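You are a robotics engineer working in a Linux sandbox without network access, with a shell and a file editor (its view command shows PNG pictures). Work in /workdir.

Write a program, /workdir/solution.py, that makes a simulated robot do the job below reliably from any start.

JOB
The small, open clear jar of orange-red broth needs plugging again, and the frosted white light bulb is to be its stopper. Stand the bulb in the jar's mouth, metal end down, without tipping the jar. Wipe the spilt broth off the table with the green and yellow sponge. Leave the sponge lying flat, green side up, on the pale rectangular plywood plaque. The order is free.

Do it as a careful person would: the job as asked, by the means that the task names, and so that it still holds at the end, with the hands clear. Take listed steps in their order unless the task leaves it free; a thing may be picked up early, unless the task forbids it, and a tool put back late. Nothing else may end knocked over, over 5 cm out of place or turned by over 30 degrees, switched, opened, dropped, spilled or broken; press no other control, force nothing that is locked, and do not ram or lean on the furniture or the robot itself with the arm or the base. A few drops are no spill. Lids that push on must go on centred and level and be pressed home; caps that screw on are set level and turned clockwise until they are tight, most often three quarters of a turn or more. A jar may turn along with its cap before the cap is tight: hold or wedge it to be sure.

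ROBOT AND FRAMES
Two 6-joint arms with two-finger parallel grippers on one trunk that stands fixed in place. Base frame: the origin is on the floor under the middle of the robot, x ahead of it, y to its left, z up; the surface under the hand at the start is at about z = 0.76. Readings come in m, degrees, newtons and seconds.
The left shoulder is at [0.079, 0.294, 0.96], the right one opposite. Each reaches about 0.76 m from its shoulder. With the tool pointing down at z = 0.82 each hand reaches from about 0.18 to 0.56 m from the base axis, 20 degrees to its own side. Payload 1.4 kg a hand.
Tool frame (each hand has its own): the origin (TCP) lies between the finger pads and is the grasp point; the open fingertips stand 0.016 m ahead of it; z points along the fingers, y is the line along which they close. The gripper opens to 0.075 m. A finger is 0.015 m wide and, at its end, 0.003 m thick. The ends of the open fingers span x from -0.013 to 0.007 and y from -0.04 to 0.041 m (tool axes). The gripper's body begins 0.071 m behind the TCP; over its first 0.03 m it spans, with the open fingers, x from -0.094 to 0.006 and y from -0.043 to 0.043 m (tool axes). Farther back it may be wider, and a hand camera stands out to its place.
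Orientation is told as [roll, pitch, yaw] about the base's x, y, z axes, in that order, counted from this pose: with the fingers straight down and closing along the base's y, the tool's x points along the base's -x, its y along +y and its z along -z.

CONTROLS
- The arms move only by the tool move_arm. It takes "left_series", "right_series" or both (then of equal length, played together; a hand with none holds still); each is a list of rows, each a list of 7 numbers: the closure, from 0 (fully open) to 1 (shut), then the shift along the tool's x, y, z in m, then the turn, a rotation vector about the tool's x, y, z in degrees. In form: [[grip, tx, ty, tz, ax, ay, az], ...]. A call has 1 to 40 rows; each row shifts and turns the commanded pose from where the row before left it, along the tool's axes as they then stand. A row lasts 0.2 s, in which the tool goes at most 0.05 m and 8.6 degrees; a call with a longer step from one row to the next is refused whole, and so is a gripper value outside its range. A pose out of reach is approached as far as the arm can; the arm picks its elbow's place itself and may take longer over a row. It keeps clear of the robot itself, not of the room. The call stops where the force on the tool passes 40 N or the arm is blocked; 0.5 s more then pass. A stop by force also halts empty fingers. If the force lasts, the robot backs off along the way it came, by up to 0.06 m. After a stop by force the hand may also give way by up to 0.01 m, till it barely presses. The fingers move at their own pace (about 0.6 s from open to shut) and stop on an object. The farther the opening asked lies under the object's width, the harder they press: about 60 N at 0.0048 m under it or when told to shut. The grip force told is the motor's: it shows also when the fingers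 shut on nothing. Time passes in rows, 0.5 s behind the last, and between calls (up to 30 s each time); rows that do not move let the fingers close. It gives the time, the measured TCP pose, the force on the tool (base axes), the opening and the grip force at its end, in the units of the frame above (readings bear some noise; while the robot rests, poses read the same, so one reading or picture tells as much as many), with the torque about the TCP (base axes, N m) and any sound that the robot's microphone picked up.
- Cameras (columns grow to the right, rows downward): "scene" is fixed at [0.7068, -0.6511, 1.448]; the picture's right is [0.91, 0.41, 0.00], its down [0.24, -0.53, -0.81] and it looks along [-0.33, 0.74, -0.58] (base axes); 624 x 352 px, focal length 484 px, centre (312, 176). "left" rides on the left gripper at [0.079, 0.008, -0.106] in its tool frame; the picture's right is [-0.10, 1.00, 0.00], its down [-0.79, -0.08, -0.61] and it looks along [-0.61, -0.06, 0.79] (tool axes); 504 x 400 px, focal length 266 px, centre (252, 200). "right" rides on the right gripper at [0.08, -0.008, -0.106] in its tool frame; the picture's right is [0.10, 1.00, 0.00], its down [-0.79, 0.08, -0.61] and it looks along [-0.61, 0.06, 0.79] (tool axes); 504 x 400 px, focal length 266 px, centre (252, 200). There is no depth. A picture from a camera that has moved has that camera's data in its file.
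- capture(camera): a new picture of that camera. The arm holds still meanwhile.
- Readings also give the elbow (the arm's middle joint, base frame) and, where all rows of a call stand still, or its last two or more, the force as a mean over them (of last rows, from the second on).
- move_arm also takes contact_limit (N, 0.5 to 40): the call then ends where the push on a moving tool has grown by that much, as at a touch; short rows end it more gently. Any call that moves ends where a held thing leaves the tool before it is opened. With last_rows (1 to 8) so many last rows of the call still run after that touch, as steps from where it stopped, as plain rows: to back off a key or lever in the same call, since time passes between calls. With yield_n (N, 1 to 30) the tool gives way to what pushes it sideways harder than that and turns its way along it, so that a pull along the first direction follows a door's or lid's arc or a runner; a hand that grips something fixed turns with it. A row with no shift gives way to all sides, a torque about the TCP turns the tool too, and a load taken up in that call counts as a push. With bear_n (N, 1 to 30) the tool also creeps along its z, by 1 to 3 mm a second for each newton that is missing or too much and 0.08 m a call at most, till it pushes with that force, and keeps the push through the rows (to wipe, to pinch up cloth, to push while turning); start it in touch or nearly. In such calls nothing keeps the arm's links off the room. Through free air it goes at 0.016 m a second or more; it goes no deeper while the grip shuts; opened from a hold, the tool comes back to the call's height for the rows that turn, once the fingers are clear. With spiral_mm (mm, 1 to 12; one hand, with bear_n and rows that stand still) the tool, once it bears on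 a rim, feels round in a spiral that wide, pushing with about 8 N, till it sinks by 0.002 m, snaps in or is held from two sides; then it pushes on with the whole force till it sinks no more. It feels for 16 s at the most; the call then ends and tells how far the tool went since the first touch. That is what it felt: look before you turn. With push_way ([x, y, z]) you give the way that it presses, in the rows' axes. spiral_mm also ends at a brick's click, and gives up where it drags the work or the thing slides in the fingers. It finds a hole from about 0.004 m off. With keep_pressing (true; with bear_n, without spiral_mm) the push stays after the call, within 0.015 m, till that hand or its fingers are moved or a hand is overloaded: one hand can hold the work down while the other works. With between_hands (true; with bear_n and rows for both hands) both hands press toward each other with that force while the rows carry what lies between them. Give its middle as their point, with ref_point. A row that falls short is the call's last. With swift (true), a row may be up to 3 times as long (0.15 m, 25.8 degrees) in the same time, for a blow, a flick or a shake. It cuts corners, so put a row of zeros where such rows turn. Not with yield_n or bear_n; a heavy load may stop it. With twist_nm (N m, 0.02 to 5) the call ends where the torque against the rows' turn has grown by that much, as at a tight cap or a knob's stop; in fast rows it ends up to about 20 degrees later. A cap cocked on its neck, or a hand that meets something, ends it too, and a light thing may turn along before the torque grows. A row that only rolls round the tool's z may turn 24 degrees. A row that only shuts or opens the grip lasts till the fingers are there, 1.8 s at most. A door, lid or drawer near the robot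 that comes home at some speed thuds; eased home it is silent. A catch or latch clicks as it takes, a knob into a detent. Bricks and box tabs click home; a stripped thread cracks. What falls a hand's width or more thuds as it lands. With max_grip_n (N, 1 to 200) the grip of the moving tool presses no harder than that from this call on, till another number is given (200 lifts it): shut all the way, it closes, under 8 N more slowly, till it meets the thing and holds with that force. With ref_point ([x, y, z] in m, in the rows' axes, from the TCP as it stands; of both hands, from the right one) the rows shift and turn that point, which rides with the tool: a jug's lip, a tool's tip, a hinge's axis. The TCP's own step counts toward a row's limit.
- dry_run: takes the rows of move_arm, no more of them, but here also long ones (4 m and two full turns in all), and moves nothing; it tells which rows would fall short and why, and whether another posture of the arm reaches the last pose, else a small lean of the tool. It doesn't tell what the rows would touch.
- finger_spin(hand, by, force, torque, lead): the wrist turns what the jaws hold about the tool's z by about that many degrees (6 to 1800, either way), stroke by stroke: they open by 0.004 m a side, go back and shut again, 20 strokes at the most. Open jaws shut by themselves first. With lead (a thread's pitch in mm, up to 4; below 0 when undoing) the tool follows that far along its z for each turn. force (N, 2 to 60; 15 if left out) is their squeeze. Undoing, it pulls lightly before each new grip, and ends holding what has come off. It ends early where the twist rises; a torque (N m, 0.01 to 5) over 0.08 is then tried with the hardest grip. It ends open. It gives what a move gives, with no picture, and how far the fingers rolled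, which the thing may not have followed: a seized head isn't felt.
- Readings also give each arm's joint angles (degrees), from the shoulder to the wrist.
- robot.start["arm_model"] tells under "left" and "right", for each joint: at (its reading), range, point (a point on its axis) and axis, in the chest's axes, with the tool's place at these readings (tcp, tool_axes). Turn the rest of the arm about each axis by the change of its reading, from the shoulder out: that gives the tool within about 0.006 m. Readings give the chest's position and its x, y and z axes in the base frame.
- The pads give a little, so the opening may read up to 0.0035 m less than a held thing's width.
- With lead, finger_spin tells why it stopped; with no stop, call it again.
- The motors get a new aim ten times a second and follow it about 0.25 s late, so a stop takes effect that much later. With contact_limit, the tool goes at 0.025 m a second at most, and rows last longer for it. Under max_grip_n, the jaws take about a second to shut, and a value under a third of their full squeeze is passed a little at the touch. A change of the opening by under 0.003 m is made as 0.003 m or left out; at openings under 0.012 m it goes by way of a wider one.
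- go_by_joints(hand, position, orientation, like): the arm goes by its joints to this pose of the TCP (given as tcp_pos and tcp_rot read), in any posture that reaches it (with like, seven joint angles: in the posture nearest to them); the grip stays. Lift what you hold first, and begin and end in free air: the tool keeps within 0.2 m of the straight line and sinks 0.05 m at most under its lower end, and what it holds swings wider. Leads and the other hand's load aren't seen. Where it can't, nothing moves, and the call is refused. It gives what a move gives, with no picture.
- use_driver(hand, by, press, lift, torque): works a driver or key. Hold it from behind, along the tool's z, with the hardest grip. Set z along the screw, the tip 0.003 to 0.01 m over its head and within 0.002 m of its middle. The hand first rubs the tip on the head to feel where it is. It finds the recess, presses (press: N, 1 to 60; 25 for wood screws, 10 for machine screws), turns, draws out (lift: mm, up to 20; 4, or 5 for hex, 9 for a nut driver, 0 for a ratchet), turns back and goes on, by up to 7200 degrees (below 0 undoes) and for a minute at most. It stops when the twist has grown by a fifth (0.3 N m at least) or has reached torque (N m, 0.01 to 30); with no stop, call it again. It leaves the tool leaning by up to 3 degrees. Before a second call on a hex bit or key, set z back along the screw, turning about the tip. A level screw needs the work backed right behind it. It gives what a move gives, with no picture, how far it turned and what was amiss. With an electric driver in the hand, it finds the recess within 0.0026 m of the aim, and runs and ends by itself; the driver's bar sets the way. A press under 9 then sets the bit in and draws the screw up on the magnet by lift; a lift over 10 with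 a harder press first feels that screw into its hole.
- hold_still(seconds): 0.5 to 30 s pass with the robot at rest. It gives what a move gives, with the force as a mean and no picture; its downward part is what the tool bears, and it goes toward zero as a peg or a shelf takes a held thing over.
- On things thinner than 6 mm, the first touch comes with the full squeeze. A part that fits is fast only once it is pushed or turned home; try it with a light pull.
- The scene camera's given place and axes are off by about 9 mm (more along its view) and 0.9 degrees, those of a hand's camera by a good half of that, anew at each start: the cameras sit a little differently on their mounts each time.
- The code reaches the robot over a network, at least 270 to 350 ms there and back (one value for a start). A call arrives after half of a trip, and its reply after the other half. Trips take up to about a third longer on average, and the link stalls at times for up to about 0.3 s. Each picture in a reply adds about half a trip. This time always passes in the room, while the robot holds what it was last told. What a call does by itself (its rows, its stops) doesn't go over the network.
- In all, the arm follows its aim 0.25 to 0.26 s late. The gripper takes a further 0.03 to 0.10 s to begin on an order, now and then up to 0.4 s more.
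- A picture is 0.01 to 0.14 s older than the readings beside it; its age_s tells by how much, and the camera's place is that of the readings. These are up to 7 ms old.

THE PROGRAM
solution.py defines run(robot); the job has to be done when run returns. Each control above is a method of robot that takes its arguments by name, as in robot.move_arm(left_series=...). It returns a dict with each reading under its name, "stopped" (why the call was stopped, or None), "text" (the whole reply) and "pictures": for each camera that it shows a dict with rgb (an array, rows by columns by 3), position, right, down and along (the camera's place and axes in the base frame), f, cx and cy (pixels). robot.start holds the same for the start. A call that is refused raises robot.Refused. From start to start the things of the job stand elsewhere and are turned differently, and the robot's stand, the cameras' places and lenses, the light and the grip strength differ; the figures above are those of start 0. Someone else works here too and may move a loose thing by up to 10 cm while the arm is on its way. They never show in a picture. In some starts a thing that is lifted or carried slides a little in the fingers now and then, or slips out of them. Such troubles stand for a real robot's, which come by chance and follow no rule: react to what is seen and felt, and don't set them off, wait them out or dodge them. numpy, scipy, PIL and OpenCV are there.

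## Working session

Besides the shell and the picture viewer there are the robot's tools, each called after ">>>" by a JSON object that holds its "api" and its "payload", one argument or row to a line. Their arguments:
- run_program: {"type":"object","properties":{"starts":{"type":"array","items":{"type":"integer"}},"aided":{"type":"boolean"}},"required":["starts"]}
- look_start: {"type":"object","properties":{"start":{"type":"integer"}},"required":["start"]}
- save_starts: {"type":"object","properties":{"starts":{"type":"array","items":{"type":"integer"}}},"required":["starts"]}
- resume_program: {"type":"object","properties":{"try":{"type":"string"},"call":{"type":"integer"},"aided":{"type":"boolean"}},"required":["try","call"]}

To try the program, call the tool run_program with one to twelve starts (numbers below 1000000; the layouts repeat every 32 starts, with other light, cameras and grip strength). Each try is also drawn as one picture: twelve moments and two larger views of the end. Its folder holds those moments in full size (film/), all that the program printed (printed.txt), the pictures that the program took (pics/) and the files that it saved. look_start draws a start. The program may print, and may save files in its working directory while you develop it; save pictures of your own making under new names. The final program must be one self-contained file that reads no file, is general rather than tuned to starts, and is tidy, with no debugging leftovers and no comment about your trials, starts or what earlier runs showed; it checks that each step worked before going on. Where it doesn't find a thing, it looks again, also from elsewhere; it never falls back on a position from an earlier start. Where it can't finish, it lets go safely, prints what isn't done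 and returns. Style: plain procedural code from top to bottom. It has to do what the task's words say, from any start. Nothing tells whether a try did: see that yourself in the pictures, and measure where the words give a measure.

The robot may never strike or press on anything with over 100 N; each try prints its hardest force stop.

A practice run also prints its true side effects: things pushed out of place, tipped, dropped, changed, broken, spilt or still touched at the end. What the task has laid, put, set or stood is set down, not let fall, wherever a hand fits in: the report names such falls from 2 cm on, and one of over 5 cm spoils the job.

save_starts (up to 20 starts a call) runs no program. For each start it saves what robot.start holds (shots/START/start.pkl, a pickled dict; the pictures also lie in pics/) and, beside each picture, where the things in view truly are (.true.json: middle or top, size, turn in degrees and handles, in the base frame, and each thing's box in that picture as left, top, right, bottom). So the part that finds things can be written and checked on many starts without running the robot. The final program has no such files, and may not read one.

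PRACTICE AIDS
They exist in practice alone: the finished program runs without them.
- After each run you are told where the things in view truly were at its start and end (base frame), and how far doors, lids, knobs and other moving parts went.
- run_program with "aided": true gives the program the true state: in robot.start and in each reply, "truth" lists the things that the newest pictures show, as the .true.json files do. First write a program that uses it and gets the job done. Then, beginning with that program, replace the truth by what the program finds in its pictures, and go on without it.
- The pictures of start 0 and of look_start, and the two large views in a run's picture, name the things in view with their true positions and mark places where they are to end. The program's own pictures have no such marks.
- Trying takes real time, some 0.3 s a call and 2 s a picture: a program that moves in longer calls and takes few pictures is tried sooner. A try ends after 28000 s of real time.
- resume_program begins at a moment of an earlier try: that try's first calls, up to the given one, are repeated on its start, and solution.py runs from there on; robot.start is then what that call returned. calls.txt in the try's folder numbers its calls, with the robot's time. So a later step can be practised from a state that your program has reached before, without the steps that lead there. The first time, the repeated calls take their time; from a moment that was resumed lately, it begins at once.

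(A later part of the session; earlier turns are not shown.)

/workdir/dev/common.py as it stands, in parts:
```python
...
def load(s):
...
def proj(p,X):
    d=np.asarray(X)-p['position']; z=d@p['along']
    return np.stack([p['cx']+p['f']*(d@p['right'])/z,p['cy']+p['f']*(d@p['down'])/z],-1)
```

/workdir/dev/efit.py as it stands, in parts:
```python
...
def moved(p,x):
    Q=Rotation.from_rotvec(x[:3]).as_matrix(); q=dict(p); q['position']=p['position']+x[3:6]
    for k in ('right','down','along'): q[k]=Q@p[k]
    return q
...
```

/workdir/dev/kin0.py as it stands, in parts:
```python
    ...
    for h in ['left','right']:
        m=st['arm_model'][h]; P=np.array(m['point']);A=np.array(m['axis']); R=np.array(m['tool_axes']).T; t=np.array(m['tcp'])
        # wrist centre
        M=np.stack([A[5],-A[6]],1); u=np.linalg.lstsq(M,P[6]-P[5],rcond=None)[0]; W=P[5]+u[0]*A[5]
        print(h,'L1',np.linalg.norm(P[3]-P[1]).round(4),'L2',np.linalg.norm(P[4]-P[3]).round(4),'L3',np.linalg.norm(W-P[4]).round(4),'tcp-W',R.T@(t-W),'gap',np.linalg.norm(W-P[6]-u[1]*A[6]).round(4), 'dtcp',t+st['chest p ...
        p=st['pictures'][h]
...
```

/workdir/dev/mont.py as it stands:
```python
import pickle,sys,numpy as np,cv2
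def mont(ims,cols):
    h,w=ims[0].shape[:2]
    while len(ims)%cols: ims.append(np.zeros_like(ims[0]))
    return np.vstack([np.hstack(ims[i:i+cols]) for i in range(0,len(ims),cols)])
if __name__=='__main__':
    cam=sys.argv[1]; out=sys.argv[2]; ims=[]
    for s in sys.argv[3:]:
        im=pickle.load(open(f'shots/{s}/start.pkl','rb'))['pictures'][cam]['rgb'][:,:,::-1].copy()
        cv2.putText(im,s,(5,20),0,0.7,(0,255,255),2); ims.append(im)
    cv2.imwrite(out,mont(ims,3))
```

```bash
cd /workdir/dev; cat > t7.py <<'E'
from efit import *
DOWN=np.diag([-1.,1,-1])
D=[]
for s in range(40):
    st,T,B=load(s)
    for h in ('left','right'):
        p=st['pictures'][h]; m=st['arm_model'][h]; R=Rotation.from_euler('xyz',st[h+'_tcp_rot'],degrees=True).as_matrix()@DOWN; t=np.array(st[h+'_tcp_pos'])
        q=dict(p); q['position']=R.T@(p['position']-t)
        for k in ('right','down','along'): q[k]=R.T@p[k]
        F=np.log(cv2.GaussianBlur(p['rgb'].astype(np.float32),(0,0),.7)[:,:,:2].max(2)+20)
        D.append([q,F,np.zeros(6),s,h])
def hit(q,u,axis,val):
    d=q['along']+q['right']*(u[0]-252)/q['f']+q['down']*(u[1]-200)/q['f']; return q['position']+d*(val-q['position'][axis])/d[axis]
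q=D[6][0]
V=np.array([hit(q,u,0,.007) for u in [(130,244),(147,224),(181.5,169.5)]]+[hit(q,u,1,-.0375) for u in [(186.5,169.5),(190.9,185.7),(191.4,250)]])
V[:,1]*=-1; print(V)
def pts(V):
    P=[];Tn=[]
    for sg in (1,-1):
        W=V*[1,sg,1]
        for a,b,n in zip(W[:-1],W[1:],(6,10,3,5,10)):
            for t in np.linspace(.15,.85,n): P.append(a+(b-a)*t); Tn.append((b-a)*sg)
    return np.array(P),np.array(Tn)
def geo(q,V):
    P,Tn=pts(V); u=proj(q,P); t=proj(q,P+Tn*.01)-u; m=np.stack([-t[:,1],t[:,0]],1); return u,m/np.linalg.norm(m,axis=1,keepdims=True)
def samp(F,X): return map_coordinates(F,[X[...,1]-.5,X[...,0]-.5],order=1,mode='nearest')
G=np.array(np.meshgrid(*[np.arange(-.012,.0121,.002)]*3)).reshape(3,-1).T
for d in D:
    q,F=d[:2]; P,_=pts(V); u,m=geo(q,V); U=proj(q,P[None]-G[:,None]); sc=np.clip(samp(F,U+3*m)-samp(F,U-3*m),-.1,.4).mean(1); d[2][3:]=G[sc.argmax()]; d.append(sc.max())
print(np.round([d[5] for d in D],2))
for it in range(8):
    MM=[]
    for d in D:
        q,F=d[:2]
        for reach in ((4,2) if it<2 else (2,)):
            u,m=geo(moved(q,d[2]),V); s=np.arange(-reach-1,reach+1.1,.25); v=np.exp(samp(F,u[:,None]+s[None,:,None]*m[:,None])); g=v[:,8:]-v[:,:-8]; i=g.argmax(1); ok=(g.max(1)>8)&(i>0)&(i<g.shape[1]-1); U=u+s[4:-4][i][:,None]*m
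            P,_=pts(V); d[2]=least_squares(lambda x:np.r_[((proj(moved(q,x),P)-U)*m).sum(1)[ok]/.7,x[:3]/.006,x[3:]/.006],d[2],loss='soft_l1',x_scale=.003).x
        MM.append((U,m,ok))
    X=np.array([d[2] for d in D]); mu=X.mean(0)
    for d in D: d[2]=d[2]-mu
    V=V-mu[3:]*[1,0,1]; V0=V.copy()
    def res(v):
        W=v.reshape(-1,3); P,_=pts(W)
        return np.concatenate([((proj(moved(d[0],d[2]),P)-U)*m).sum(1)[ok] for d,(U,m,ok) in zip(D,MM)]+[(W-V0).ravel()/.0003,(W[:2,0]-.007)/.0001,(W[3:,1]-.0375)/.00005])
    r=least_squares(res,V.ravel(),loss='soft_l1',x_scale=.001,max_nfev=4); V=r.x.reshape(-1,3); print(it,mu,np.median(abs(r.fun)).round(2),np.mean([o.mean() for _,_,o in MM]).round(2))
print(V.round(4).tolist()); print(np.degrees(X[:,:3].std(0)),X[:,3:].std(0)*1e3,abs(X[:,3:]).max(0))
for d in D:
    if d[3] in (2,4,8,10,17,19):
        q=d[0]; C=np.stack([q['right'],q['down'],q['along']]); print(d[3],d[4],np.degrees(C@d[2][:3]).round(1),(C@d[2][3:]*1e3).round(0))
E
python3 t7.py
```

```text
[[ 0.007   0.0469 -0.0345]
 [ 0.007   0.0437 -0.0234]
 [ 0.007   0.0381  0.0197]
 [ 0.0032  0.0375  0.0259]
 [-0.0079  0.0375  0.0255]
 [-0.0317  0.0375 -0.004 ]]
[0.3  0.22 0.32 0.28 0.31 0.29 0.32 0.25 0.31 0.3  0.29 0.32 0.25 0.31 0.22 0.3  0.31 0.24 0.32 0.31 0.33 0.31 0.31 0.24 0.31 0.28 0.31 0.31 0.21 0.27 0.32 0.3  0.31
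 0.31 0.32 0.32 0.3  0.31 0.31 0.29 0.32 0.26 0.31 0.31 0.31 0.26 0.31 0.27 0.27 0.3  0.31 0.28 0.3  0.29 0.31 0.19 0.26 0.23 0.21 0.31 0.19 0.27 0.32 0.31 0.32 0.31
 0.31 0.22 0.26 0.3  0.3  0.31 0.32 0.31 0.29 0.32 0.27 0.25 0.31 0.3 ]
0 [-0.0014  0.0449  0.0002 -0.0086 -0.0003  0.0074] 1.16 0.74
1 [ 0.0016 -0.0045  0.0009 -0.0005  0.0002 -0.0005] 0.31 0.49
2 [ 0.0015 -0.0007  0.0011 -0.0001  0.0002  0.0001] 0.3 0.55
3 [ 0.0009 -0.0009  0.0016 -0.0001  0.0002  0.0002] 0.28 0.65
4 [-0.0001 -0.0014  0.0006 -0.0001 -0.0001 -0.    ] 0.28 0.74
5 [-0.0006 -0.0012  0.0002 -0.     -0.0001  0.    ] 0.25 0.78
6 [-0.0007 -0.0003  0.     -0.0001 -0.0002  0.    ] 0.24 0.79
7 [-0.0004  0.0005  0.0004 -0.0001 -0.0001 -0.0001] 0.24 0.81
[[0.0118, 0.0502, -0.0397], [0.0098, 0.0431, -0.0177], [0.0088, 0.0376, 0.0156], [0.0121, 0.0375, 0.0138], [-0.0038, 0.0371, 0.013], [-0.0217, 0.0367, -0.0112]]
[0.3842 0.2091 0.1918] [3.6431 3.3133 5.044 ] [0.0114 0.0087 0.0122]
2 left [-0.1  0.1  0.1] [ 5.  3. -0.]
2 right [ 0.1 -0.4 -0.8] [-1. -3.  1.]
4 left [0.6 0.6 0.4] [ 2. -1. -7.]
4 right [-0.3 -0.2  0.1] [-5.  5. -1.]
8 left [-0.4  0.1  0.1] [ 1.  2. -1.]
8 right [ 0.2 -0.2  0.3] [ 5. -5.  8.]
10 left [-0.6  0.2 -0. ] [-5.  5. -2.]
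10 right [-0.1 -0.1 -0.3] [ 1.  2. -2.]
17 left [-0.6  0.1 -0.2] [1. 2. 6.]
17 right [-0.  -0.1 -0.3] [ -1.   2. -11.]
19 left [-0.   0.   0.1] [-5.  2.  2.]
19 right [-0.2 -0.  -0. ] [ 4. -1.  5.]
```

```bash
cd /workdir/dev; python3 - <<'E'
s=open('t7.py').read()
a=s.index("q=D[6][0]"); b=s.index("def pts(V)")
s=s[:a]+"V=np.array([[.007,.052,-.034],[.007,.0445,-.014],[.007,.0402,.0105],[.006,.0375,.0115],[-.008,.0375,.0125],[-.027,.0375,-.0150]])\n"+s[b:]
s=s.replace("for it in range(8)","for it in range(14)").replace("(W[:2,0]-.007)/.0001,(W[3:,1]-.0375)/.00005","(W[:4,0]-.007)/.00002,(W[3:,1]-.0375)/.00002").replace("loss='soft_l1',x_scale=.001,max_nfev=4","x_scale=.001,max_nfev=4").replace("if it<2","if it<4")
s+='''
ims=[]
for d in [D[i] for i in (0,1,6,7,10,11)]:
    im=cv2.resize(np.clip(d[0]['rgb'][140:260,120:380,::-1]*1.8,0,255).astype(np.uint8),None,fx=3,fy=3,interpolation=cv2.INTER_CUBIC)
    for u in proj(moved(d[0],d[2]),pts(V)[0]): cv2.circle(im,(int((u[0]-120)*3),int((u[1]-140)*3)),1,(255,0,255),-1)
    ims.append(im)
from mont import mont
cv2.imwrite('m1.png',mont(ims,2))
'''
open('t7.py','w').write(s)
E
python3 t7.py | tail -18
```

```text
10 [-0.0001  0.0004  0.0006 -0.     -0.     -0.0001] 0.23 1.0
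11 [-0.0001  0.0004  0.0006 -0.     -0.     -0.    ] 0.23 1.0
12 [-0.      0.0004  0.0006 -0.     -0.     -0.0001] 0.24 1.0
13 [-0.0001  0.0005  0.0006 -0.     -0.     -0.0001] 0.23 1.0
[[0.007, 0.0526, -0.0315], [0.007, 0.0448, -0.0131], [0.007, 0.0401, 0.0137], [0.007, 0.0375, 0.0133], [-0.0046, 0.0375, 0.0141], [-0.0259, 0.0375, -0.0129]]
[0.2494 0.205  0.2205] [4.3084 3.4118 5.2181] [0.0128 0.0086 0.0125]
2 left [-0.  -0.4 -0.2] [ 7.  3. -1.]
2 right [-0.1 -0.  -0.3] [-2. -4.  0.]
4 left [0.5 0.  0.2] [ 4. -2. -7.]
4 right [-0.3 -0.1  0.5] [-6.  5. -2.]
8 left [-0.3 -0.  -0.3] [ 1.  2. -2.]
8 right [-0.1  0.  -0.2] [ 3. -2.  7.]
10 left [-0.6  0.2 -0.2] [-5.  6. -3.]
10 right [-0.2  0.1 -0.1] [ 0.  2. -2.]
17 left [-0.6 -0.1 -0.5] [2. 2. 6.]
17 right [-0.1  0.1  0. ] [ -2.   2. -11.]
19 left [0.1 0.  0. ] [-5.  2.  2.]
19 right [-0.3  0.2 -0. ] [ 3. -2.  4.]
```

View /workdir/dev/m1.png

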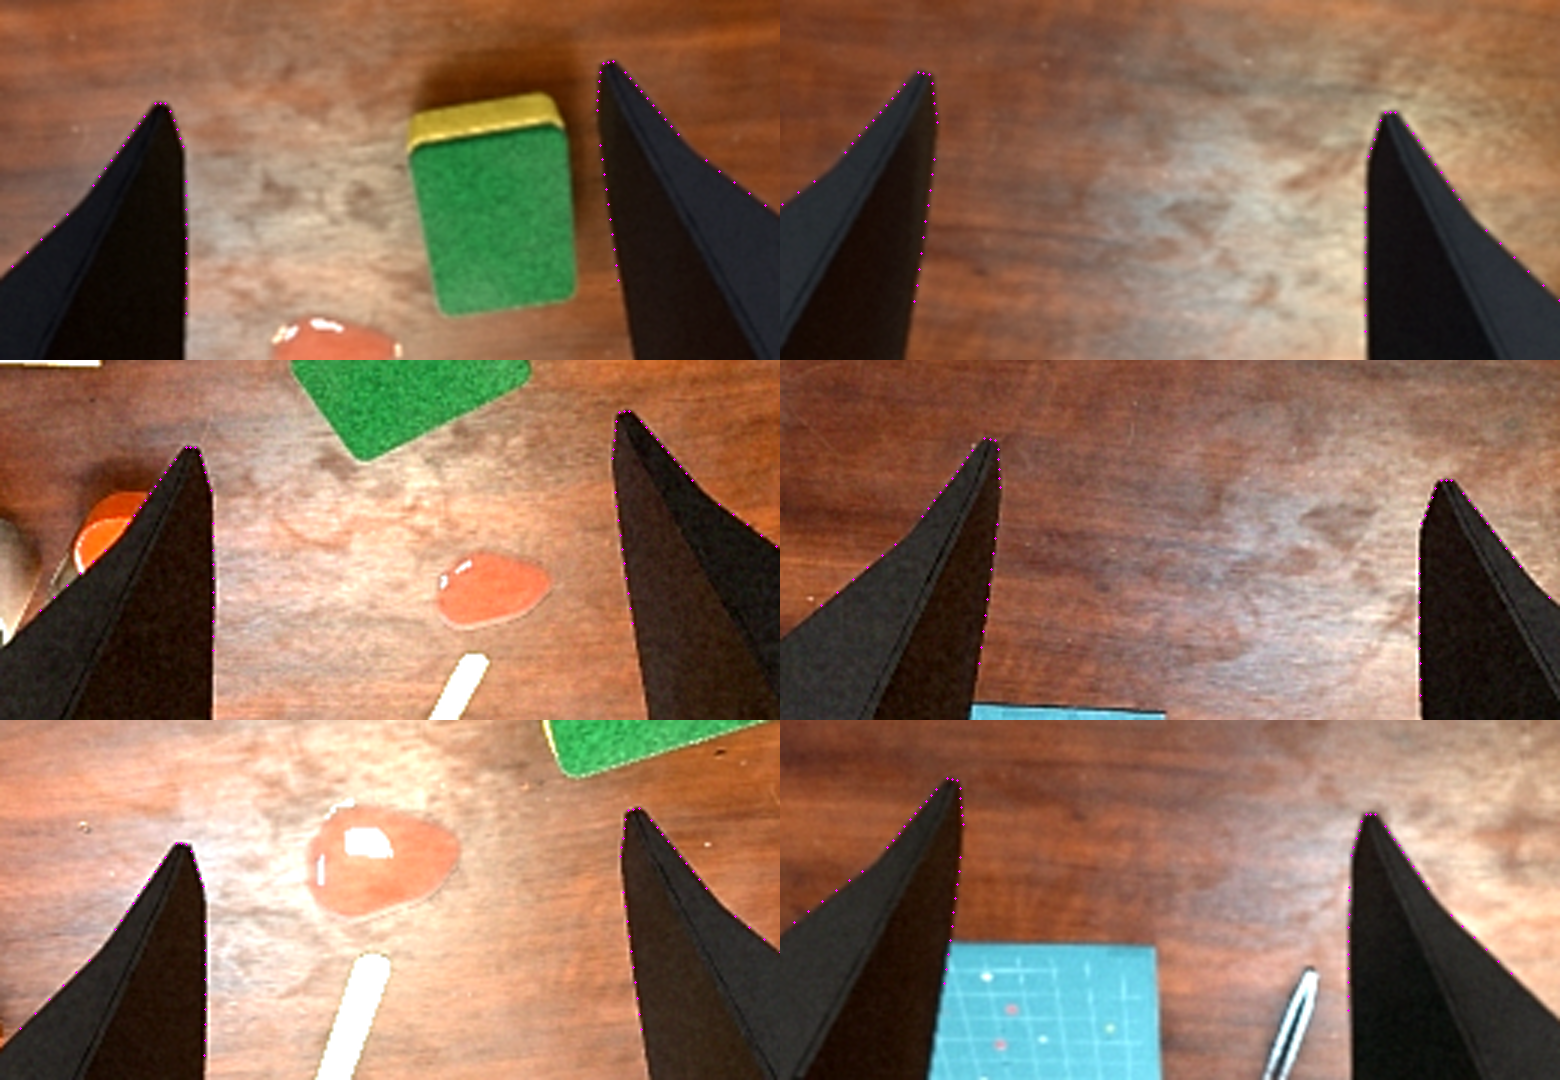

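```bash
mkdir -p /workdir/dev/parts; cd /workdir/dev/parts; cat > 1_head.py <<'E'
"""Stand the bulb in the jar, wipe up the spilt broth, lay the sponge on the plaque.

The things are found by fitting their outlines to the pictures.  As their sizes
are known, the same fits tell how far the cameras and the joints are from their
readings, so the hands are steered by where they truly are.

A pose is [x, y, z, yaw, tilt, roll] in metres and degrees.  A tool with no
angles points straight down; tilt swings its fingers out toward its yaw.
"""

import cv2
import numpy as np
from scipy.linalg import block_diag
from scipy.spatial.transform import Rotation

HANDS = ("left", "right")
TABLE = 0.76
WORK_AREA = ((0.16, 0.84), (-0.42, 0.50))
UP = np.array([0.0, 0.0, 1.0])
POINTING_DOWN = np.diag([-1.0, 1.0, -1.0, 1.0])

# Sizes of the things.  The origin of a flat thing is the middle of its top, the
# jar's the middle of the white ring round its neck, the bulb's that of its globe.
SPONGE_SIZE = (0.092, 0.062, 0.032)
SPONGE_GREEN = 0.005
PLAQUE_SIZE = (0.110, 0.075, 0.012)
STICK_SIZE = (0.150, 0.018, 0.002)
RING_RADIUS, RING_HEIGHT = 0.0258, 0.0827
JAR_RADIUS, JAR_HEIGHT, BROTH_HEIGHT = 0.033, 0.098, 0.028
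GLOBE_RADIUS, BULB_LENGTH = 0.030, 0.076
CUP_RADIUS, CUP_HEIGHT = 0.034, 0.060
RESTING_Z = {"sponge": TABLE + SPONGE_SIZE[2], "plaque": TABLE + PLAQUE_SIZE[2],
             "stick": TABLE + STICK_SIZE[2], "jar": TABLE + RING_HEIGHT,
             "bulb": TABLE + 0.004 + BULB_LENGTH}

# The outline of an open finger's end as its hand's camera sees it (tool frame).
FINGER_OUTLINE = np.array([
    [0.007, 0.0526, -0.0315], [0.007, 0.0448, -0.0131], [0.007, 0.0401, 0.0137],
    [0.007, 0.0375, 0.0133], [-0.0046, 0.0375, 0.0141], [-0.0259, 0.0375, -0.0129]])

# Where each error lies in the vector of calibration errors.
ERRORS = {"scene": slice(0, 6),
          ("left", "joints"): slice(6, 12), ("left", "mount"): slice(12, 18),
          ("left", "play"): slice(18, 24),
          ("right", "joints"): slice(24, 30), ("right", "mount"): slice(30, 36),
          ("right", "play"): slice(36, 42)}
PLAY = np.array([0.0015] * 3 + [0.005] * 3)


class Unfinished(Exception):
    """A step of the job could not be done."""


# ---------------------------------------------------------------- geometry

def wrap(angle, period=360.0):
    return (angle + period / 2) % period - period / 2


def heading(yaw):
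    yaw = np.radians(yaw)
    return np.stack([np.cos(yaw), np.sin(yaw), np.zeros_like(yaw)], -1)


def unit(vectors):
    return vectors / np.maximum(np.linalg.norm(vectors, axis=-1, keepdims=True), 1e-9)


def assemble(rotation, position):
    """4x4 frames from rotation matrices and positions."""
    frames = np.zeros(np.shape(position)[:-1] + (4, 4))
    frames[..., :3, :3], frames[..., :3, 3], frames[..., 3, 3] = rotation, position, 1
    return frames


def euler(order, angles):
    """Rotation matrices for angles in radians, of any leading shape."""
    flat = Rotation.from_euler(order, np.reshape(angles, (-1, len(order))))
    return flat.as_matrix().reshape(np.shape(angles)[:-1] + (3, 3))


def frame_of(pose):
    pose = np.asarray(pose, float)
    return assemble(euler("ZYX", np.radians(pose[..., 3:] * [1, -1, 1])), pose[..., :3])


def pose_of(frame):
    rotation = Rotation.from_matrix(frame[..., :3, :3].reshape(-1, 3, 3))
    angles = rotation.as_euler("ZYX", degrees=True).reshape(frame.shape[:-2] + (3,))
    return np.concatenate([frame[..., :3, 3], angles * [1, -1, 1]], -1)


def nudge(error):
    """The frame for a small shift (m) and rotation vector (radians)."""
    return assemble(cv2.Rodrigues(np.array(error[3:], float))[0], error[:3])


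def carry(frames, points):
    """Points (n, 3) of a body, for each of its frames (..., 4, 4)."""
    return points @ np.swapaxes(frames[..., :3, :3], -1, -2) + frames[..., None, :3, 3]


def grid(*axes):
    return np.stack(np.meshgrid(*axes, indexing="ij"), -1).reshape(-1, len(axes))


# ---------------------------------------------------------------- the arms

def read_arm(start, hand):
    """Link lengths and joint ranges, from the robot's model of the arm."""
    model = start["arm_model"][hand]
    points = np.array(model["point"]) + start["chest position"]
    tool = assemble(np.transpose(model["tool_axes"]),
                    np.add(model["tcp"], start["chest position"]))
    axes = np.array(model["axis"])
    along = np.linalg.lstsq(np.stack([axes[5], -axes[6]], 1), points[6] - points[5], rcond=None)
    wrist = points[5] + along[0][0] * axes[5]
    arm = {"base": np.append(points[0, :2], points[1, 2]),
           "shoulder": np.linalg.norm((points[1] - points[0])[:2]),
           "links": np.linalg.norm(np.diff([*points[[1, 3, 4]], wrist], axis=0), axis=1),
           "wrist": tool[:3, :3].T @ (wrist - tool[:3, 3])}
    used = [0, 1, 3, 4, 5, 6]
    ranges = np.radians(np.array(model["range"])[used])
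    limits = ranges + (joints_for(arm, tool)[0] - np.radians(model["at"])[used])[:, None]
    for joint in (0, 4, 5):
        limits[joint] = np.array([-0.5, 0.5]) * np.ptp(ranges[joint])
    arm["limits"] = limits
    return arm


def tool_at(arm, joints):
    """The tool's frame for joints: swivel, three bends, wrist swing, wrist roll."""
    leans = np.cumsum(joints[..., 1:4], -1)
    out, height = arm["shoulder"] + np.sin(leans) @ arm["links"], np.cos(leans) @ arm["links"]
    swivel = joints[..., 0]
    wrist = arm["base"] + np.stack([out * np.cos(swivel), out * np.sin(swivel), height], -1)
    rotation = euler("Z", joints[..., :1]) @ euler(
        "YXZ", np.concatenate([leans[..., 2:], joints[..., 4:]], -1))
    return assemble(rotation, wrist - rotation @ arm["wrist"])


def joints_for(arm, tool):
    """The joints for tool frames, and the reach (m) that is left to spare."""
    wrist = tool[..., :3, 3] + tool[..., :3, :3] @ arm["wrist"] - arm["base"]
    swivel = np.arctan2(wrist[..., 1], wrist[..., 0])
    m = euler("Z", -swivel[..., None]) @ tool[..., :3, :3]
    lean = np.arctan2(m[..., 0, 2], m[..., 2, 2]) % (2 * np.pi)
    swing = -np.arcsin(np.clip(m[..., 1, 2], -1, 1))
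    roll = np.arctan2(m[..., 1, 0], m[..., 1, 1])
    upper, fore, last = arm["links"]
    out = np.hypot(wrist[..., 0], wrist[..., 1]) - arm["shoulder"] - last * np.sin(lean)
    height = wrist[..., 2] - last * np.cos(lean)
    span = np.hypot(out, height)
    elbow = np.arccos(np.clip((span**2 - upper**2 - fore**2) / (2 * upper * fore), -1, 1))
    shoulder = np.arctan2(out, height) - np.arctan2(fore * np.sin(elbow),
                                                    upper + fore * np.cos(elbow))
    joints = np.stack([swivel, shoulder, elbow, lean - shoulder - elbow, swing, roll], -1)
    return joints, upper + fore - span


def read_tool(reply, hand):
    rotation = euler("xyz", np.radians(reply[hand + "_tcp_rot"]))
    return assemble(rotation, reply[hand + "_tcp_pos"]) @ POINTING_DOWN


def true_tool(arm, joints, errors, hand):
    return tool_at(arm, joints + errors[ERRORS[hand, "joints"]]) @ nudge(
        errors[ERRORS[hand, "play"]])


def joint_error_spread(arm, joints):
    """The joints' errors turn the tool by degrees but shift it by millimetres only."""
    tool = tool_at(arm, joints)
    steps = np.linalg.inv(tool) @ tool_at(arm, joints + 1e-4 * np.eye(6))
    effect = np.hstack([steps[:, :3, 3], Rotation.from_matrix(steps[:, :3, :3]).as_rotvec()])
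    cause = np.linalg.inv(effect.T / 1e-4) * ([0.006] * 3 + [0.05] * 3)
    return cause @ cause.T + 0.008**2 * np.eye(6)


def new_world(robot):
    """All that the program knows: the robot, its errors and the things."""
    world = {"robot": robot, "reply": robot.start, "arms": {}, "mounts": {}, "things": {},
             "errors": np.zeros(42), "aligned": set(), "grip": dict.fromkeys(HANDS, 0.0),
             "held": dict.fromkeys(HANDS)}
    spreads = [np.diag(np.square([0.005, 0.005, 0.009] + [0.01] * 3))]
    for hand in HANDS:
        arm = world["arms"][hand] = read_arm(robot.start, hand)
        tool = read_tool(robot.start, hand)
        world["mounts"][hand] = np.linalg.inv(tool) @ given_camera(robot.start["pictures"][hand])
        spreads += [joint_error_spread(arm, joints_for(arm, tool)[0]),
                    np.diag(np.square([0.004, 0.004, 0.006] + [0.006] * 3)), np.diag(PLAY**2)]
    world["spread"] = block_diag(*spreads)
    return world


E
cat > 2_see.py <<'E'
# ---------------------------------------------------------------- pictures

def given_camera(picture):
    axes = np.stack([picture["right"], picture["down"], picture["along"]], 1)
    return assemble(Rotation.from_matrix(axes).as_matrix(), picture["position"])


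def ramp(values, low, high):
    return np.clip((values - low) / (high - low), 0, 1)


def colour_maps(rgb):
    """Soft masks of the things' colours, and smooth maps in which edges are measured."""
    r, g, b = cv2.split(cv2.GaussianBlur(rgb.astype(np.float32), (0, 0), 0.7) + 1)
    redness = cv2.GaussianBlur(r - 1.7 * g + 0.7 * b, (0, 0), 0.8)
    wood = (g < 0.7 * r) & (b < g) & (r > 40)
    wood_redness = np.median(redness[wood]) if wood.sum() > 500 else 30.0
    neutral = ramp(g / r, 0.70, 0.82) * ramp(g / r, 1.30, 1.18)
    return {"green": ramp((g - np.maximum(r, b)) / (g + 10), 0.03, 0.14),
            "pale": neutral * ramp(b / g, 0.42, 0.54) * ramp(b / g, 0.93, 0.84) * ramp(g, 70, 110),
            "white": neutral * ramp(b / g, 0.66, 0.80) * ramp(g, 45, 80),
            "red": ramp(redness / wood_redness, 1.4, 2.0),
            "redness": redness / wood_redness,
            "dark": -100 * np.log(np.maximum(r, g) + 20),
            "light": g, "blue": b, "greenness": g - r}


def make_shot(world, camera, picture):
    shot = {"camera": camera, "given": given_camera(picture), "maps": colour_maps(picture["rgb"]),
            "f": picture["f"], "centre": np.array([picture["cx"], picture["cy"]]) - 0.5}
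    if camera in HANDS:
        tool = shot["given"] @ np.linalg.inv(world["mounts"][camera])
        shot["joints"] = joints_for(world["arms"][camera], tool)[0]
    return shot


def take_shot(world, camera):
    return make_shot(world, camera, world["robot"].capture(camera=camera)["pictures"][camera])


def true_mount(world, hand, errors):
    return world["mounts"][hand] @ nudge(errors[ERRORS[hand, "mount"]])


def true_camera(world, shot, errors):
    name = shot["camera"]
    if name == "scene":
        return shot["given"] @ nudge(errors[ERRORS["scene"]])
    return true_tool(world["arms"][name], shot["joints"], errors, name) @ true_mount(
        world, name, errors)


def project(shot, camera, points):
    """Pixels of points, and the pixels per metre there."""
    local = (points - camera[:3, 3]) @ camera[:3, :3]
    scale = shot["f"] / np.maximum(local[..., 2:], 0.01)
    return local[..., :2] * scale + shot["centre"], scale


def sample(image, pixels):
    """The image's values at pixels; NaN outside it."""
    flat = pixels.reshape(-1, 2).astype(np.float32)
    padded = np.vstack([flat, np.zeros((-len(flat) % 1000, 2), np.float32)]).reshape(-1, 1000, 2)
    values = cv2.remap(image, padded, None, cv2.INTER_LINEAR, borderValue=np.nan)
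    return values.ravel()[:len(flat)].reshape(pixels.shape[:-1])


# ---------------------------------------------------------------- outlines
# An outline is a row of short strokes (n, 2, 3) that run anticlockwise round
# the thing as the camera sees it.

def strokes_along(corners, counts, margin):
    """Strokes on the lines between corners, which keep a margin (m) from them."""
    strokes = []
    for a, b, count in zip(corners[:-1], corners[1:], counts):
        way, length = unit(b - a), np.linalg.norm(b - a)
        gap = min(margin, length / 4)
        middles = a + np.linspace(gap, length - gap, count)[:, None] * way
        strokes.append(np.stack([middles - 0.0005 * way, middles + 0.0005 * way], 1))
    return np.concatenate(strokes)


def rectangle(size, counts, margin):
    corners = np.array([[1, -1, 0], [1, 1, 0], [-1, 1, 0], [-1, -1, 0], [1, -1, 0]])
    return strokes_along(corners * size / 2, counts * 2, margin)


def arc(radius, first, last, count):
    return radius * heading(np.linspace(first, last, count)[:, None] + [-1.0, 1.0])


SHAPES = {"sponge": rectangle(SPONGE_SIZE, (7, 10), 0.011),
          "plaque": rectangle(PLAQUE_SIZE, (7, 10), 0.005),
          "stick": rectangle(STICK_SIZE, (3, 9), 0.008),
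          "jar": arc(RING_RADIUS, 0, 348, 30),
          "bulb": arc(GLOBE_RADIUS, -80, 80, 28)}
FINGER = strokes_along(FINGER_OUTLINE, (6, 10, 3, 5, 10), 0.003)
FINGERS = np.concatenate([FINGER, FINGER[:, ::-1] * [1, -1, 1]])

# For each thing: the mask of its colour, and the map that falls at its edge.
LOOKS = {"sponge": ("green", "greenness"), "plaque": ("pale", "light"),
         "stick": ("pale", "light"), "jar": ("white", "light"), "bulb": ("white", "blue"),
         "fingers": ("dark", "dark")}


def outline(name, frames, eye):
    """The outlines (..., n, 2, 3) of a thing at these frames, seen from the eye."""
    shape = SHAPES[name]
    if name == "bulb":
        toward = eye - frames[..., :3, 3]
        distance = np.linalg.norm(toward, axis=-1, keepdims=True)
        side = unit(np.cross(toward, frames[..., :3, 2]))
        axes = np.stack([np.cross(side, toward / distance), side, toward / distance], -1)
        near = np.minimum(GLOBE_RADIUS / distance, 0.9)
        frames = assemble(axes * np.sqrt(1 - near**2)[..., None],
                          frames[..., :3, 3] + toward * near**2)
    strokes = carry(frames, shape.reshape(-1, 3)).reshape(frames.shape[:-2] + shape.shape)
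    if name == "sponge":
        up = frames[..., None, :3, 2]
        outward = np.cross(strokes[..., 1, :] - strokes[..., 0, :], up)
        side_shows = np.sum(outward * (eye - strokes[..., 0, :]), -1, keepdims=True) > 0
        strokes = strokes - (side_shows * up * SPONGE_GREEN)[..., None, :]
    return strokes


def draw(shot, camera, strokes):
    """The strokes' middles and outward normals in the picture, and its scale there."""
    pixels, scale = project(shot, camera, strokes)
    way = unit(pixels[..., 1, :] - pixels[..., 0, :])
    return pixels.mean(-2), way[..., ::-1] * [-1, 1], scale[..., 0, :]


def agreement(shot, camera, name, strokes, slack):
    """For each outline, the share of it that has the thing's colour inside only."""
    middles, normals, scale = draw(shot, camera, strokes)
    mask = shot["maps"][LOOKS[name][0]]
    step = normals * np.maximum(slack * scale, 1.8)
    if name == "jar":
        step = normals * (max(slack, 0.004) * scale + 1.2)
        inside = np.fmax.reduce([sample(mask, middles + k * step) for k in (-0.35, 0, 0.35)])
        outside = (sample(mask, middles + step) + sample(mask, middles - step)) / 2
    else:
        inside, outside = sample(mask, middles - step), sample(mask, middles + step)
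    return np.nan_to_num(inside - outside).clip(-0.3, 1).mean(-1)


def search(shot, camera, name, heights):
    """The pose in the work area where a resting thing fits the picture best, and how well."""
    def rate(poses, slack):
        strokes = outline(name, frame_of(poses), camera[:3, 3])
        score = agreement(shot, camera, name, strokes, slack)
        if name == "jar":
            broth = poses[:, :3] - UP * (RING_HEIGHT - BROTH_HEIGHT)
            red = sample(shot["maps"]["red"], project(shot, camera, broth)[0])
            score = score * (0.6 + 0.4 * np.nan_to_num(red, nan=0.7))
        return score

    is_round = name in ("jar", "bulb")
    step = 0.003 if is_round else 0.007
    places = grid(*[np.arange(*limits, step) for limits in WORK_AREA], heights)
    probes = places[:, None] + (SHAPES[name][::6, 0] if name == "jar" else np.zeros((1, 3)))
    colour = sample(shot["maps"][LOOKS[name][0]], project(shot, camera, probes)[0])
    places = places[np.nan_to_num(colour).mean(1) > 0.35]
    if not len(places):
        return None, 0.0
    yaws = [0] if is_round else np.arange(0, 180, 6 if name == "stick" else 12)
    poses = (np.pad(places, ((0, 0), (0, 3)))[:, None] + np.outer(yaws, np.eye(6)[3])).reshape(-1, 6)
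    scores = np.concatenate([rate(part, step) for part in np.array_split(poses, 1 + len(poses) // 4000)])
    shifts = np.linspace(-step, step, 7)
    around = grid(shifts, shifts, [0], [0] if is_round else np.arange(-8, 9, 2), [0], [0])
    poses = (poses[np.argsort(scores)[-4:], None] + around).reshape(-1, 6)
    scores = rate(poses, 0.003)
    return poses[scores.argmax()], scores.max()


def find_edges(shot, name, middles, normals, scale, reach):
    """How far (px) the picture's edge lies outside each stroke; NaN where none is near."""
    width = max(1.0, 0.002 * float(np.median(scale))) if name == "jar" else 0.8
    taps = np.arange(-round(10 * width), round(10 * width) + 1) / (4 * width)
    kernel = np.exp(-taps**2 / 2) * (1 - taps**2 if name == "jar" else -taps)
    kernel -= kernel.mean()
    offsets = np.arange(-4 * reach - len(taps) // 2, 4 * reach + len(taps) // 2 + 1) / 4
    profiles = sample(shot["maps"][LOOKS[name][1]],
                      middles[:, None] + offsets[:, None] * normals[:, None])
    windows = np.lib.stride_tricks.sliding_window_view(profiles, len(taps), axis=1)
    strength = np.nan_to_num(windows @ kernel) * 2 / np.abs(kernel).sum()
    best = strength.argmax(1)
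    found = (strength.max(1) > 10) & (best > 0) & (best < 8 * reach)
    return np.where(found, best / 4 - reach, np.nan)


def fit_outlines(drawings, guess, spread, reaches, first=None):
    """Adjust unknowns, known to within a covariance, till their outlines lie on the edges.

    drawings(unknowns) lists (shot, name, drawn outline).  Returns the unknowns,
    their new covariance and for each outline the share of it that was met.
    """
    def middles_of(unknowns):
        return np.concatenate([drawn[0] for _, _, drawn in drawings(unknowns)])

    prior = np.linalg.inv(spread)
    unknowns = np.array(guess if first is None else first, float)
    steps = np.diag(np.sqrt(np.diag(spread)) * 1e-3)
    for reach in reaches:
        now = drawings(unknowns)
        middles, normals = (np.concatenate([drawn[k] for _, _, drawn in now]) for k in (0, 1))
        parts = [find_edges(shot, name, *drawn, reach) for shot, name, drawn in now]
        gaps = np.concatenate(parts)
        if reach == reaches[0] or reach == reaches[-1]:
            slopes = np.stack([np.sum((middles_of(unknowns + step) - middles) * normals, 1)
                               / step.sum() for step in steps], 1)
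        change = np.zeros(len(unknowns))
        for _ in range(6):
            left = gaps - slopes @ change
            weights = np.nan_to_num(1 / (1 + (left / max(0.6, reach / 3))**2)**2)
            information = prior + slopes.T @ (weights[:, None] * slopes)
            change = np.linalg.solve(information, prior @ (guess - unknowns)
                                     + slopes.T @ (weights * np.nan_to_num(gaps)))
        unknowns = unknowns + change
    met = np.abs(np.nan_to_num(gaps - slopes @ change, nan=9.0)) < 1.0
    shares = [part.mean() for part in np.split(met, np.cumsum([len(p) for p in parts])[:-1])]
    return unknowns, np.linalg.inv(information), shares


# ---------------------------------------------------------------- calibration

def calibrate_mount(world, shot):
    """Find how a hand's camera sits on its mount, from the open fingers in its picture."""
    hand = shot["camera"]
    mount, part = world["mounts"][hand], ERRORS[hand, "mount"]
    shifts = grid(*[np.arange(-0.016, 0.0161, 0.002)] * 3)
    middles, normals, _ = draw(shot, mount, FINGERS - (shifts @ mount[:3, :3].T)[:, None, None])
    dark = shot["maps"]["dark"]
    contrast = sample(dark, middles - 3 * normals) - sample(dark, middles + 3 * normals)
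    first = np.append(shifts[np.nan_to_num(contrast).clip(-10, 40).mean(1).argmax()], [0, 0, 0])
    error, spread, (share,) = fit_outlines(
        lambda error: [(shot, "fingers", draw(shot, mount @ nudge(error), FINGERS))],
        np.zeros(6), world["spread"][part, part], (4, 2, 2), first)
    if share > 0.5:
        world["errors"][part], world["spread"][part, part] = error, spread
    return share > 0.5


def align_hand(world, shot):
    """A first, rough turn of the hand's joints that lays the known things on its picture."""
    hand, errors = shot["camera"], world["errors"].copy()
    arm, part = world["arms"][hand], ERRORS[hand, "joints"]
    tool, camera = tool_at(arm, shot["joints"]), true_camera(world, shot, errors)
    outlines = {name: outline(name, frame_of(pose), camera[:3, 3])
                for name, pose in world["things"].items() if name in SHAPES}
    turns = np.radians(grid(np.arange(-9, 10, 1.5), np.arange(-10, 11, 1.0), np.arange(-9, 10, 3)))
    tools = tool @ assemble(Rotation.from_rotvec(turns).as_matrix(), np.zeros_like(turns))
    back = tool @ np.linalg.inv(tools)
    camera = tool @ true_mount(world, hand, errors)
    scores = sum(agreement(shot, camera, name, carry(back, strokes.reshape(-1, 3)).reshape(
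        -1, *strokes.shape), 0.012).clip(0) for name, strokes in outlines.items())
    errors[part] = joints_for(arm, tools[np.argmax(scores)])[0] - shot["joints"]
    return errors


E
cat > ../lib.py <<'E'
import glob,types,sys
def build(names=None):
    return ''.join(open(f).read() for f in sorted(glob.glob('/workdir/dev/parts/*.py')))
S=types.ModuleType('S'); exec(compile(build(),'sol','exec'),S.__dict__)
class Fake:
    def __init__(s,st): s.start=st
E
cd ..; cat > t8.py <<'E'
from common import *
from lib import *
import time
for s in range(40):
    st,T,B=load(s); w=S.new_world(Fake(st)); o=f'{s:2d} '; t0=time.time()
    for h in S.HANDS:
        tool=S.read_tool(st,h); q,_=S.joints_for(w['arms'][h],tool); assert abs(S.tool_at(w['arms'][h],q)-tool).max()<1e-6
        o+=str(int(S.calibrate_mount(w,S.make_shot(w,h,st['pictures'][h]))))
    if s==0: print(np.degrees(w['arms']['left']['limits']),np.degrees(w['arms']['right']['limits']),w['arms']['left'])
    sh=S.make_shot(w,'scene',st['pictures']['scene']); cam=S.true_camera(w,sh,w['errors'])
    for n in S.SHAPES:
        p,sc=S.search(sh,cam,n,[S.RESTING_Z[n]]); t=T.get(n)
        o+=f' | {n[:3]} {sc:.2f} '+('   ?' if t is None or p is None else '%3.0f %3.0f'%(np.linalg.norm(p[:2]-t[:2])*1e3,0 if n in('jar','bulb') else S.wrap(p[3]-t[3],180)))
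    print(o,'%.1fs'%(time.time()-t0))
E
python3 t8.py
```

```text
[[-160.5     160.5   ]
 [ -88.0175  117.9825]
 [ -11.7521  161.2479]
 [ -74.236   101.764 ]
 [ -88.       88.    ]
 [-118.      118.    ]] [[-160.5     160.5   ]
 [ -88.0122  117.9878]
 [ -11.7459  161.2541]
 [ -74.2489  101.7511]
 [ -88.       88.    ]
 [-118.      118.    ]] {'base': array([0.0601, 0.3002, 0.9599]), 'shoulder': np.float64(0.019990497742677655), 'links': array([0.2639, 0.2523, 0.074 ]), 'wrist': array([-0.0439,  0.    , -0.1663]), 'limits': array([[-2.8013,  2.8013],
       [-1.5362,  2.0592],
       [-0.2051,  2.8143],
       [-1.2957,  1.7761],
       [-1.5359,  1.5359],
       [-2.0595,  2.0595]])}
 0 11 | spo 1.00  19   1 | pla 1.00  16  -2 | sti 0.85  14  -1 | jar 0.77  16   0 | bul 1.00  11   0 0.8s
 1 11 | spo 1.00   2   1 | pla 1.00   5  -1 | sti 0.42    ? | jar 1.00   1   0 | bul 1.00   3   0 0.7s
 2 11 | spo 1.00  36   1 | pla 0.99  32   0 | sti 0.77  20   1 | jar 1.00  20   0 | bul 1.00  24   0 0.8s
 3 11 | spo 1.00  18  -0 | pla 0.85  16   0 | sti 0.51    ? | jar 0.99  14   0 | bul 1.00  19   0 0.7s
 4 11 | spo 0.99  27   0 | pla 0.96  22   1 | sti 0.80  33   1 | jar 0.97  27   0 | bul 1.00  27   0 0.8s
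 5 11 | spo 1.00   6   1 | pla 1.00   4   0 | sti 0.97   5   1 | jar 0.98   3   0 | bul 1.00   1   0 0.6s
 6 11 | spo 0.88  11  -2 | pla 0.97   9  -2 | sti 0.42    ? | jar 1.00   2   0 | bul 1.00   9   0 0.7s
 7 11 | spo 1.00  14  -2 | pla 0.80  11  -1 | sti 0.73  13   1 | jar 0.80  12   0 | bul 0.61  14   0 0.6s
 8 11 | spo 1.00  17  -1 | pla 1.00  16  -1 | sti 0.46 335 -41 | jar 1.00  11   0 | bul 1.00   7   0 0.6s
 9 11 | spo 0.92   8  -1 | pla 0.83  12   0 | sti 0.42 311  43 | jar 0.94  17   0 | bul 1.00  29   0 0.7s
10 11 | spo 0.99  14   2 | pla 0.81  12   0 | sti 0.67  12  -1 | jar 0.99  11   0 | bul 1.00  13   0 0.7s
11 11 | spo 1.00  22   1 | pla 0.99  18  -1 | sti 0.84  19   1 | jar 0.96  16   0 | bul 1.00  21   0 0.6s
12 11 | spo 1.00  10  -3 | pla 0.99  18   0 | sti 0.65  12  -1 | jar 0.98  14   0 | bul 1.00  21   0 0.7s
13 11 | spo 0.99  15  -0 | pla 0.98  12   0 | sti 0.76  20   1 | jar 0.99  14   0 | bul 0.99  15   0 0.7s
14 11 | spo 1.00  10  -0 | pla 0.99  17   1 | sti 0.94  10   1 | jar 0.93  10   0 | bul 1.00  11   0 0.6s
15 11 | spo 1.00  21   0 | pla 1.00  16  -1 | sti 0.80  20  -1 | jar 1.00  16   0 | bul 1.00  10   0 0.6s
16 11 | spo 1.00  29   1 | pla 1.00  26   0 | sti 0.51  21   1 | jar 0.99  21   0 | bul 1.00  19   0 0.5s
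17 11 | spo 1.00  18  -2 | pla 0.93  14  -2 | sti 0.70  22   1 | jar 0.91  18   0 | bul 1.00  10   0 0.6s
18 11 | spo 0.93  16  -1 | pla 0.98  14  -1 | sti 0.92   8  -1 | jar 0.95   8   0 | bul 1.00  16   0 0.6s
19 11 | spo 0.72  11  -1 | pla 0.88  17   0 | sti 0.42    ? | jar 0.97  13   0 | bul 1.00  26   0 0.6s
20 11 | spo 0.96   9  -0 | pla 0.95   8   0 | sti 0.99   7   1 | jar 0.98   4   0 | bul 1.00   4   0 0.8s
21 11 | spo 0.99  12   1 | pla 0.93  13  -1 | sti 0.42 394  51 | jar 0.87  11   0 | bul 1.00  14   0 0.5s
22 11 | spo 1.00  28   1 | pla 0.87  29   0 | sti 0.91  21   1 | jar 0.93  24   0 | bul 1.00  16   0 1.0s
23 11 | spo 1.00   7   1 | pla 0.99  10   1 | sti 0.42 412  77 | jar 0.99   8   0 | bul 1.00   7   0 0.5s
24 11 | spo 0.99  21   0 | pla 0.98  17   1 | sti 0.82  19   1 | jar 0.89  16   0 | bul 1.00  19   0 0.5s
25 11 | spo 1.00  10   1 | pla 0.94  11  -1 | sti 0.63  13  -1 | jar 1.00   9   0 | bul 1.00  10   0 0.6s
26 11 | spo 1.00  17  -2 | pla 0.81  17   1 | sti 0.65  15  -1 | jar 0.94  16   0 | bul 1.00  19   0 0.6s
27 11 | spo 1.00  31   1 | pla 0.95  23   2 | sti 0.79  25   1 | jar 0.98  22   0 | bul 1.00  21   0 0.5s
28 11 | spo 0.98   8  -2 | pla 0.95   4   0 | sti 0.97   3  -1 | jar 1.00   2   0 | bul 1.00   4   0 0.6s
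29 11 | spo 1.00  15  -0 | pla 0.99  21   0 | sti 0.42 297   3 | jar 0.81  18   0 | bul 1.00  18   0 0.6s
30 11 | spo 1.00  28  -0 | pla 0.55  24  -3 | sti 0.60  22  -1 | jar 0.96  20   0 | bul 0.77  28   0 0.7s
31 11 | spo 0.95   4  -1 | pla 1.00   1   0 | sti 0.42    ? | jar 1.00    ? | bul 1.00   2   0 0.9s
32 11 | spo 0.98  11  -1 | pla 1.00  11   0 | sti 0.42    ? | jar 1.00  10   0 | bul 1.00   8   0 0.7s
33 11 | spo 0.99  10   0 | pla 0.98  11   1 | sti 0.42    ? | jar 1.00   9   0 | bul 1.00  13   0 0.6s
34 11 | spo 1.00  23  -1 | pla 0.75  20   0 | sti 0.45 227 -17 | jar 0.64  12   0 | bul 1.00  18   0 0.8s
35 11 | spo 1.00  19  -0 | pla 0.96  15   0 | sti 0.91  20  -1 | jar 0.99  16   0 | bul 1.00  14   0 0.6s
36 11 | spo 1.00  12   0 | pla 0.96  11   1 | sti 0.87   8  -1 | jar 0.97   7   0 | bul 1.00  11   0 0.7s
37 11 | spo 1.00  24   1 | pla 0.81  31  -2 | sti 0.42 355 -65 | jar 0.89  20   0 | bul 1.00  25   0 0.6s
38 11 | spo 1.00  16   0 | pla 1.00  16   0 | sti 0.85  16   1 | jar 1.00  16   0 | bul 1.00  14   0 0.6s
39 11 | spo 1.00   7  -2 | pla 0.87   6  -1 | sti 0.80   9  -1 | jar 0.85   8   0 | bul 0.69 455   0 0.6s
```

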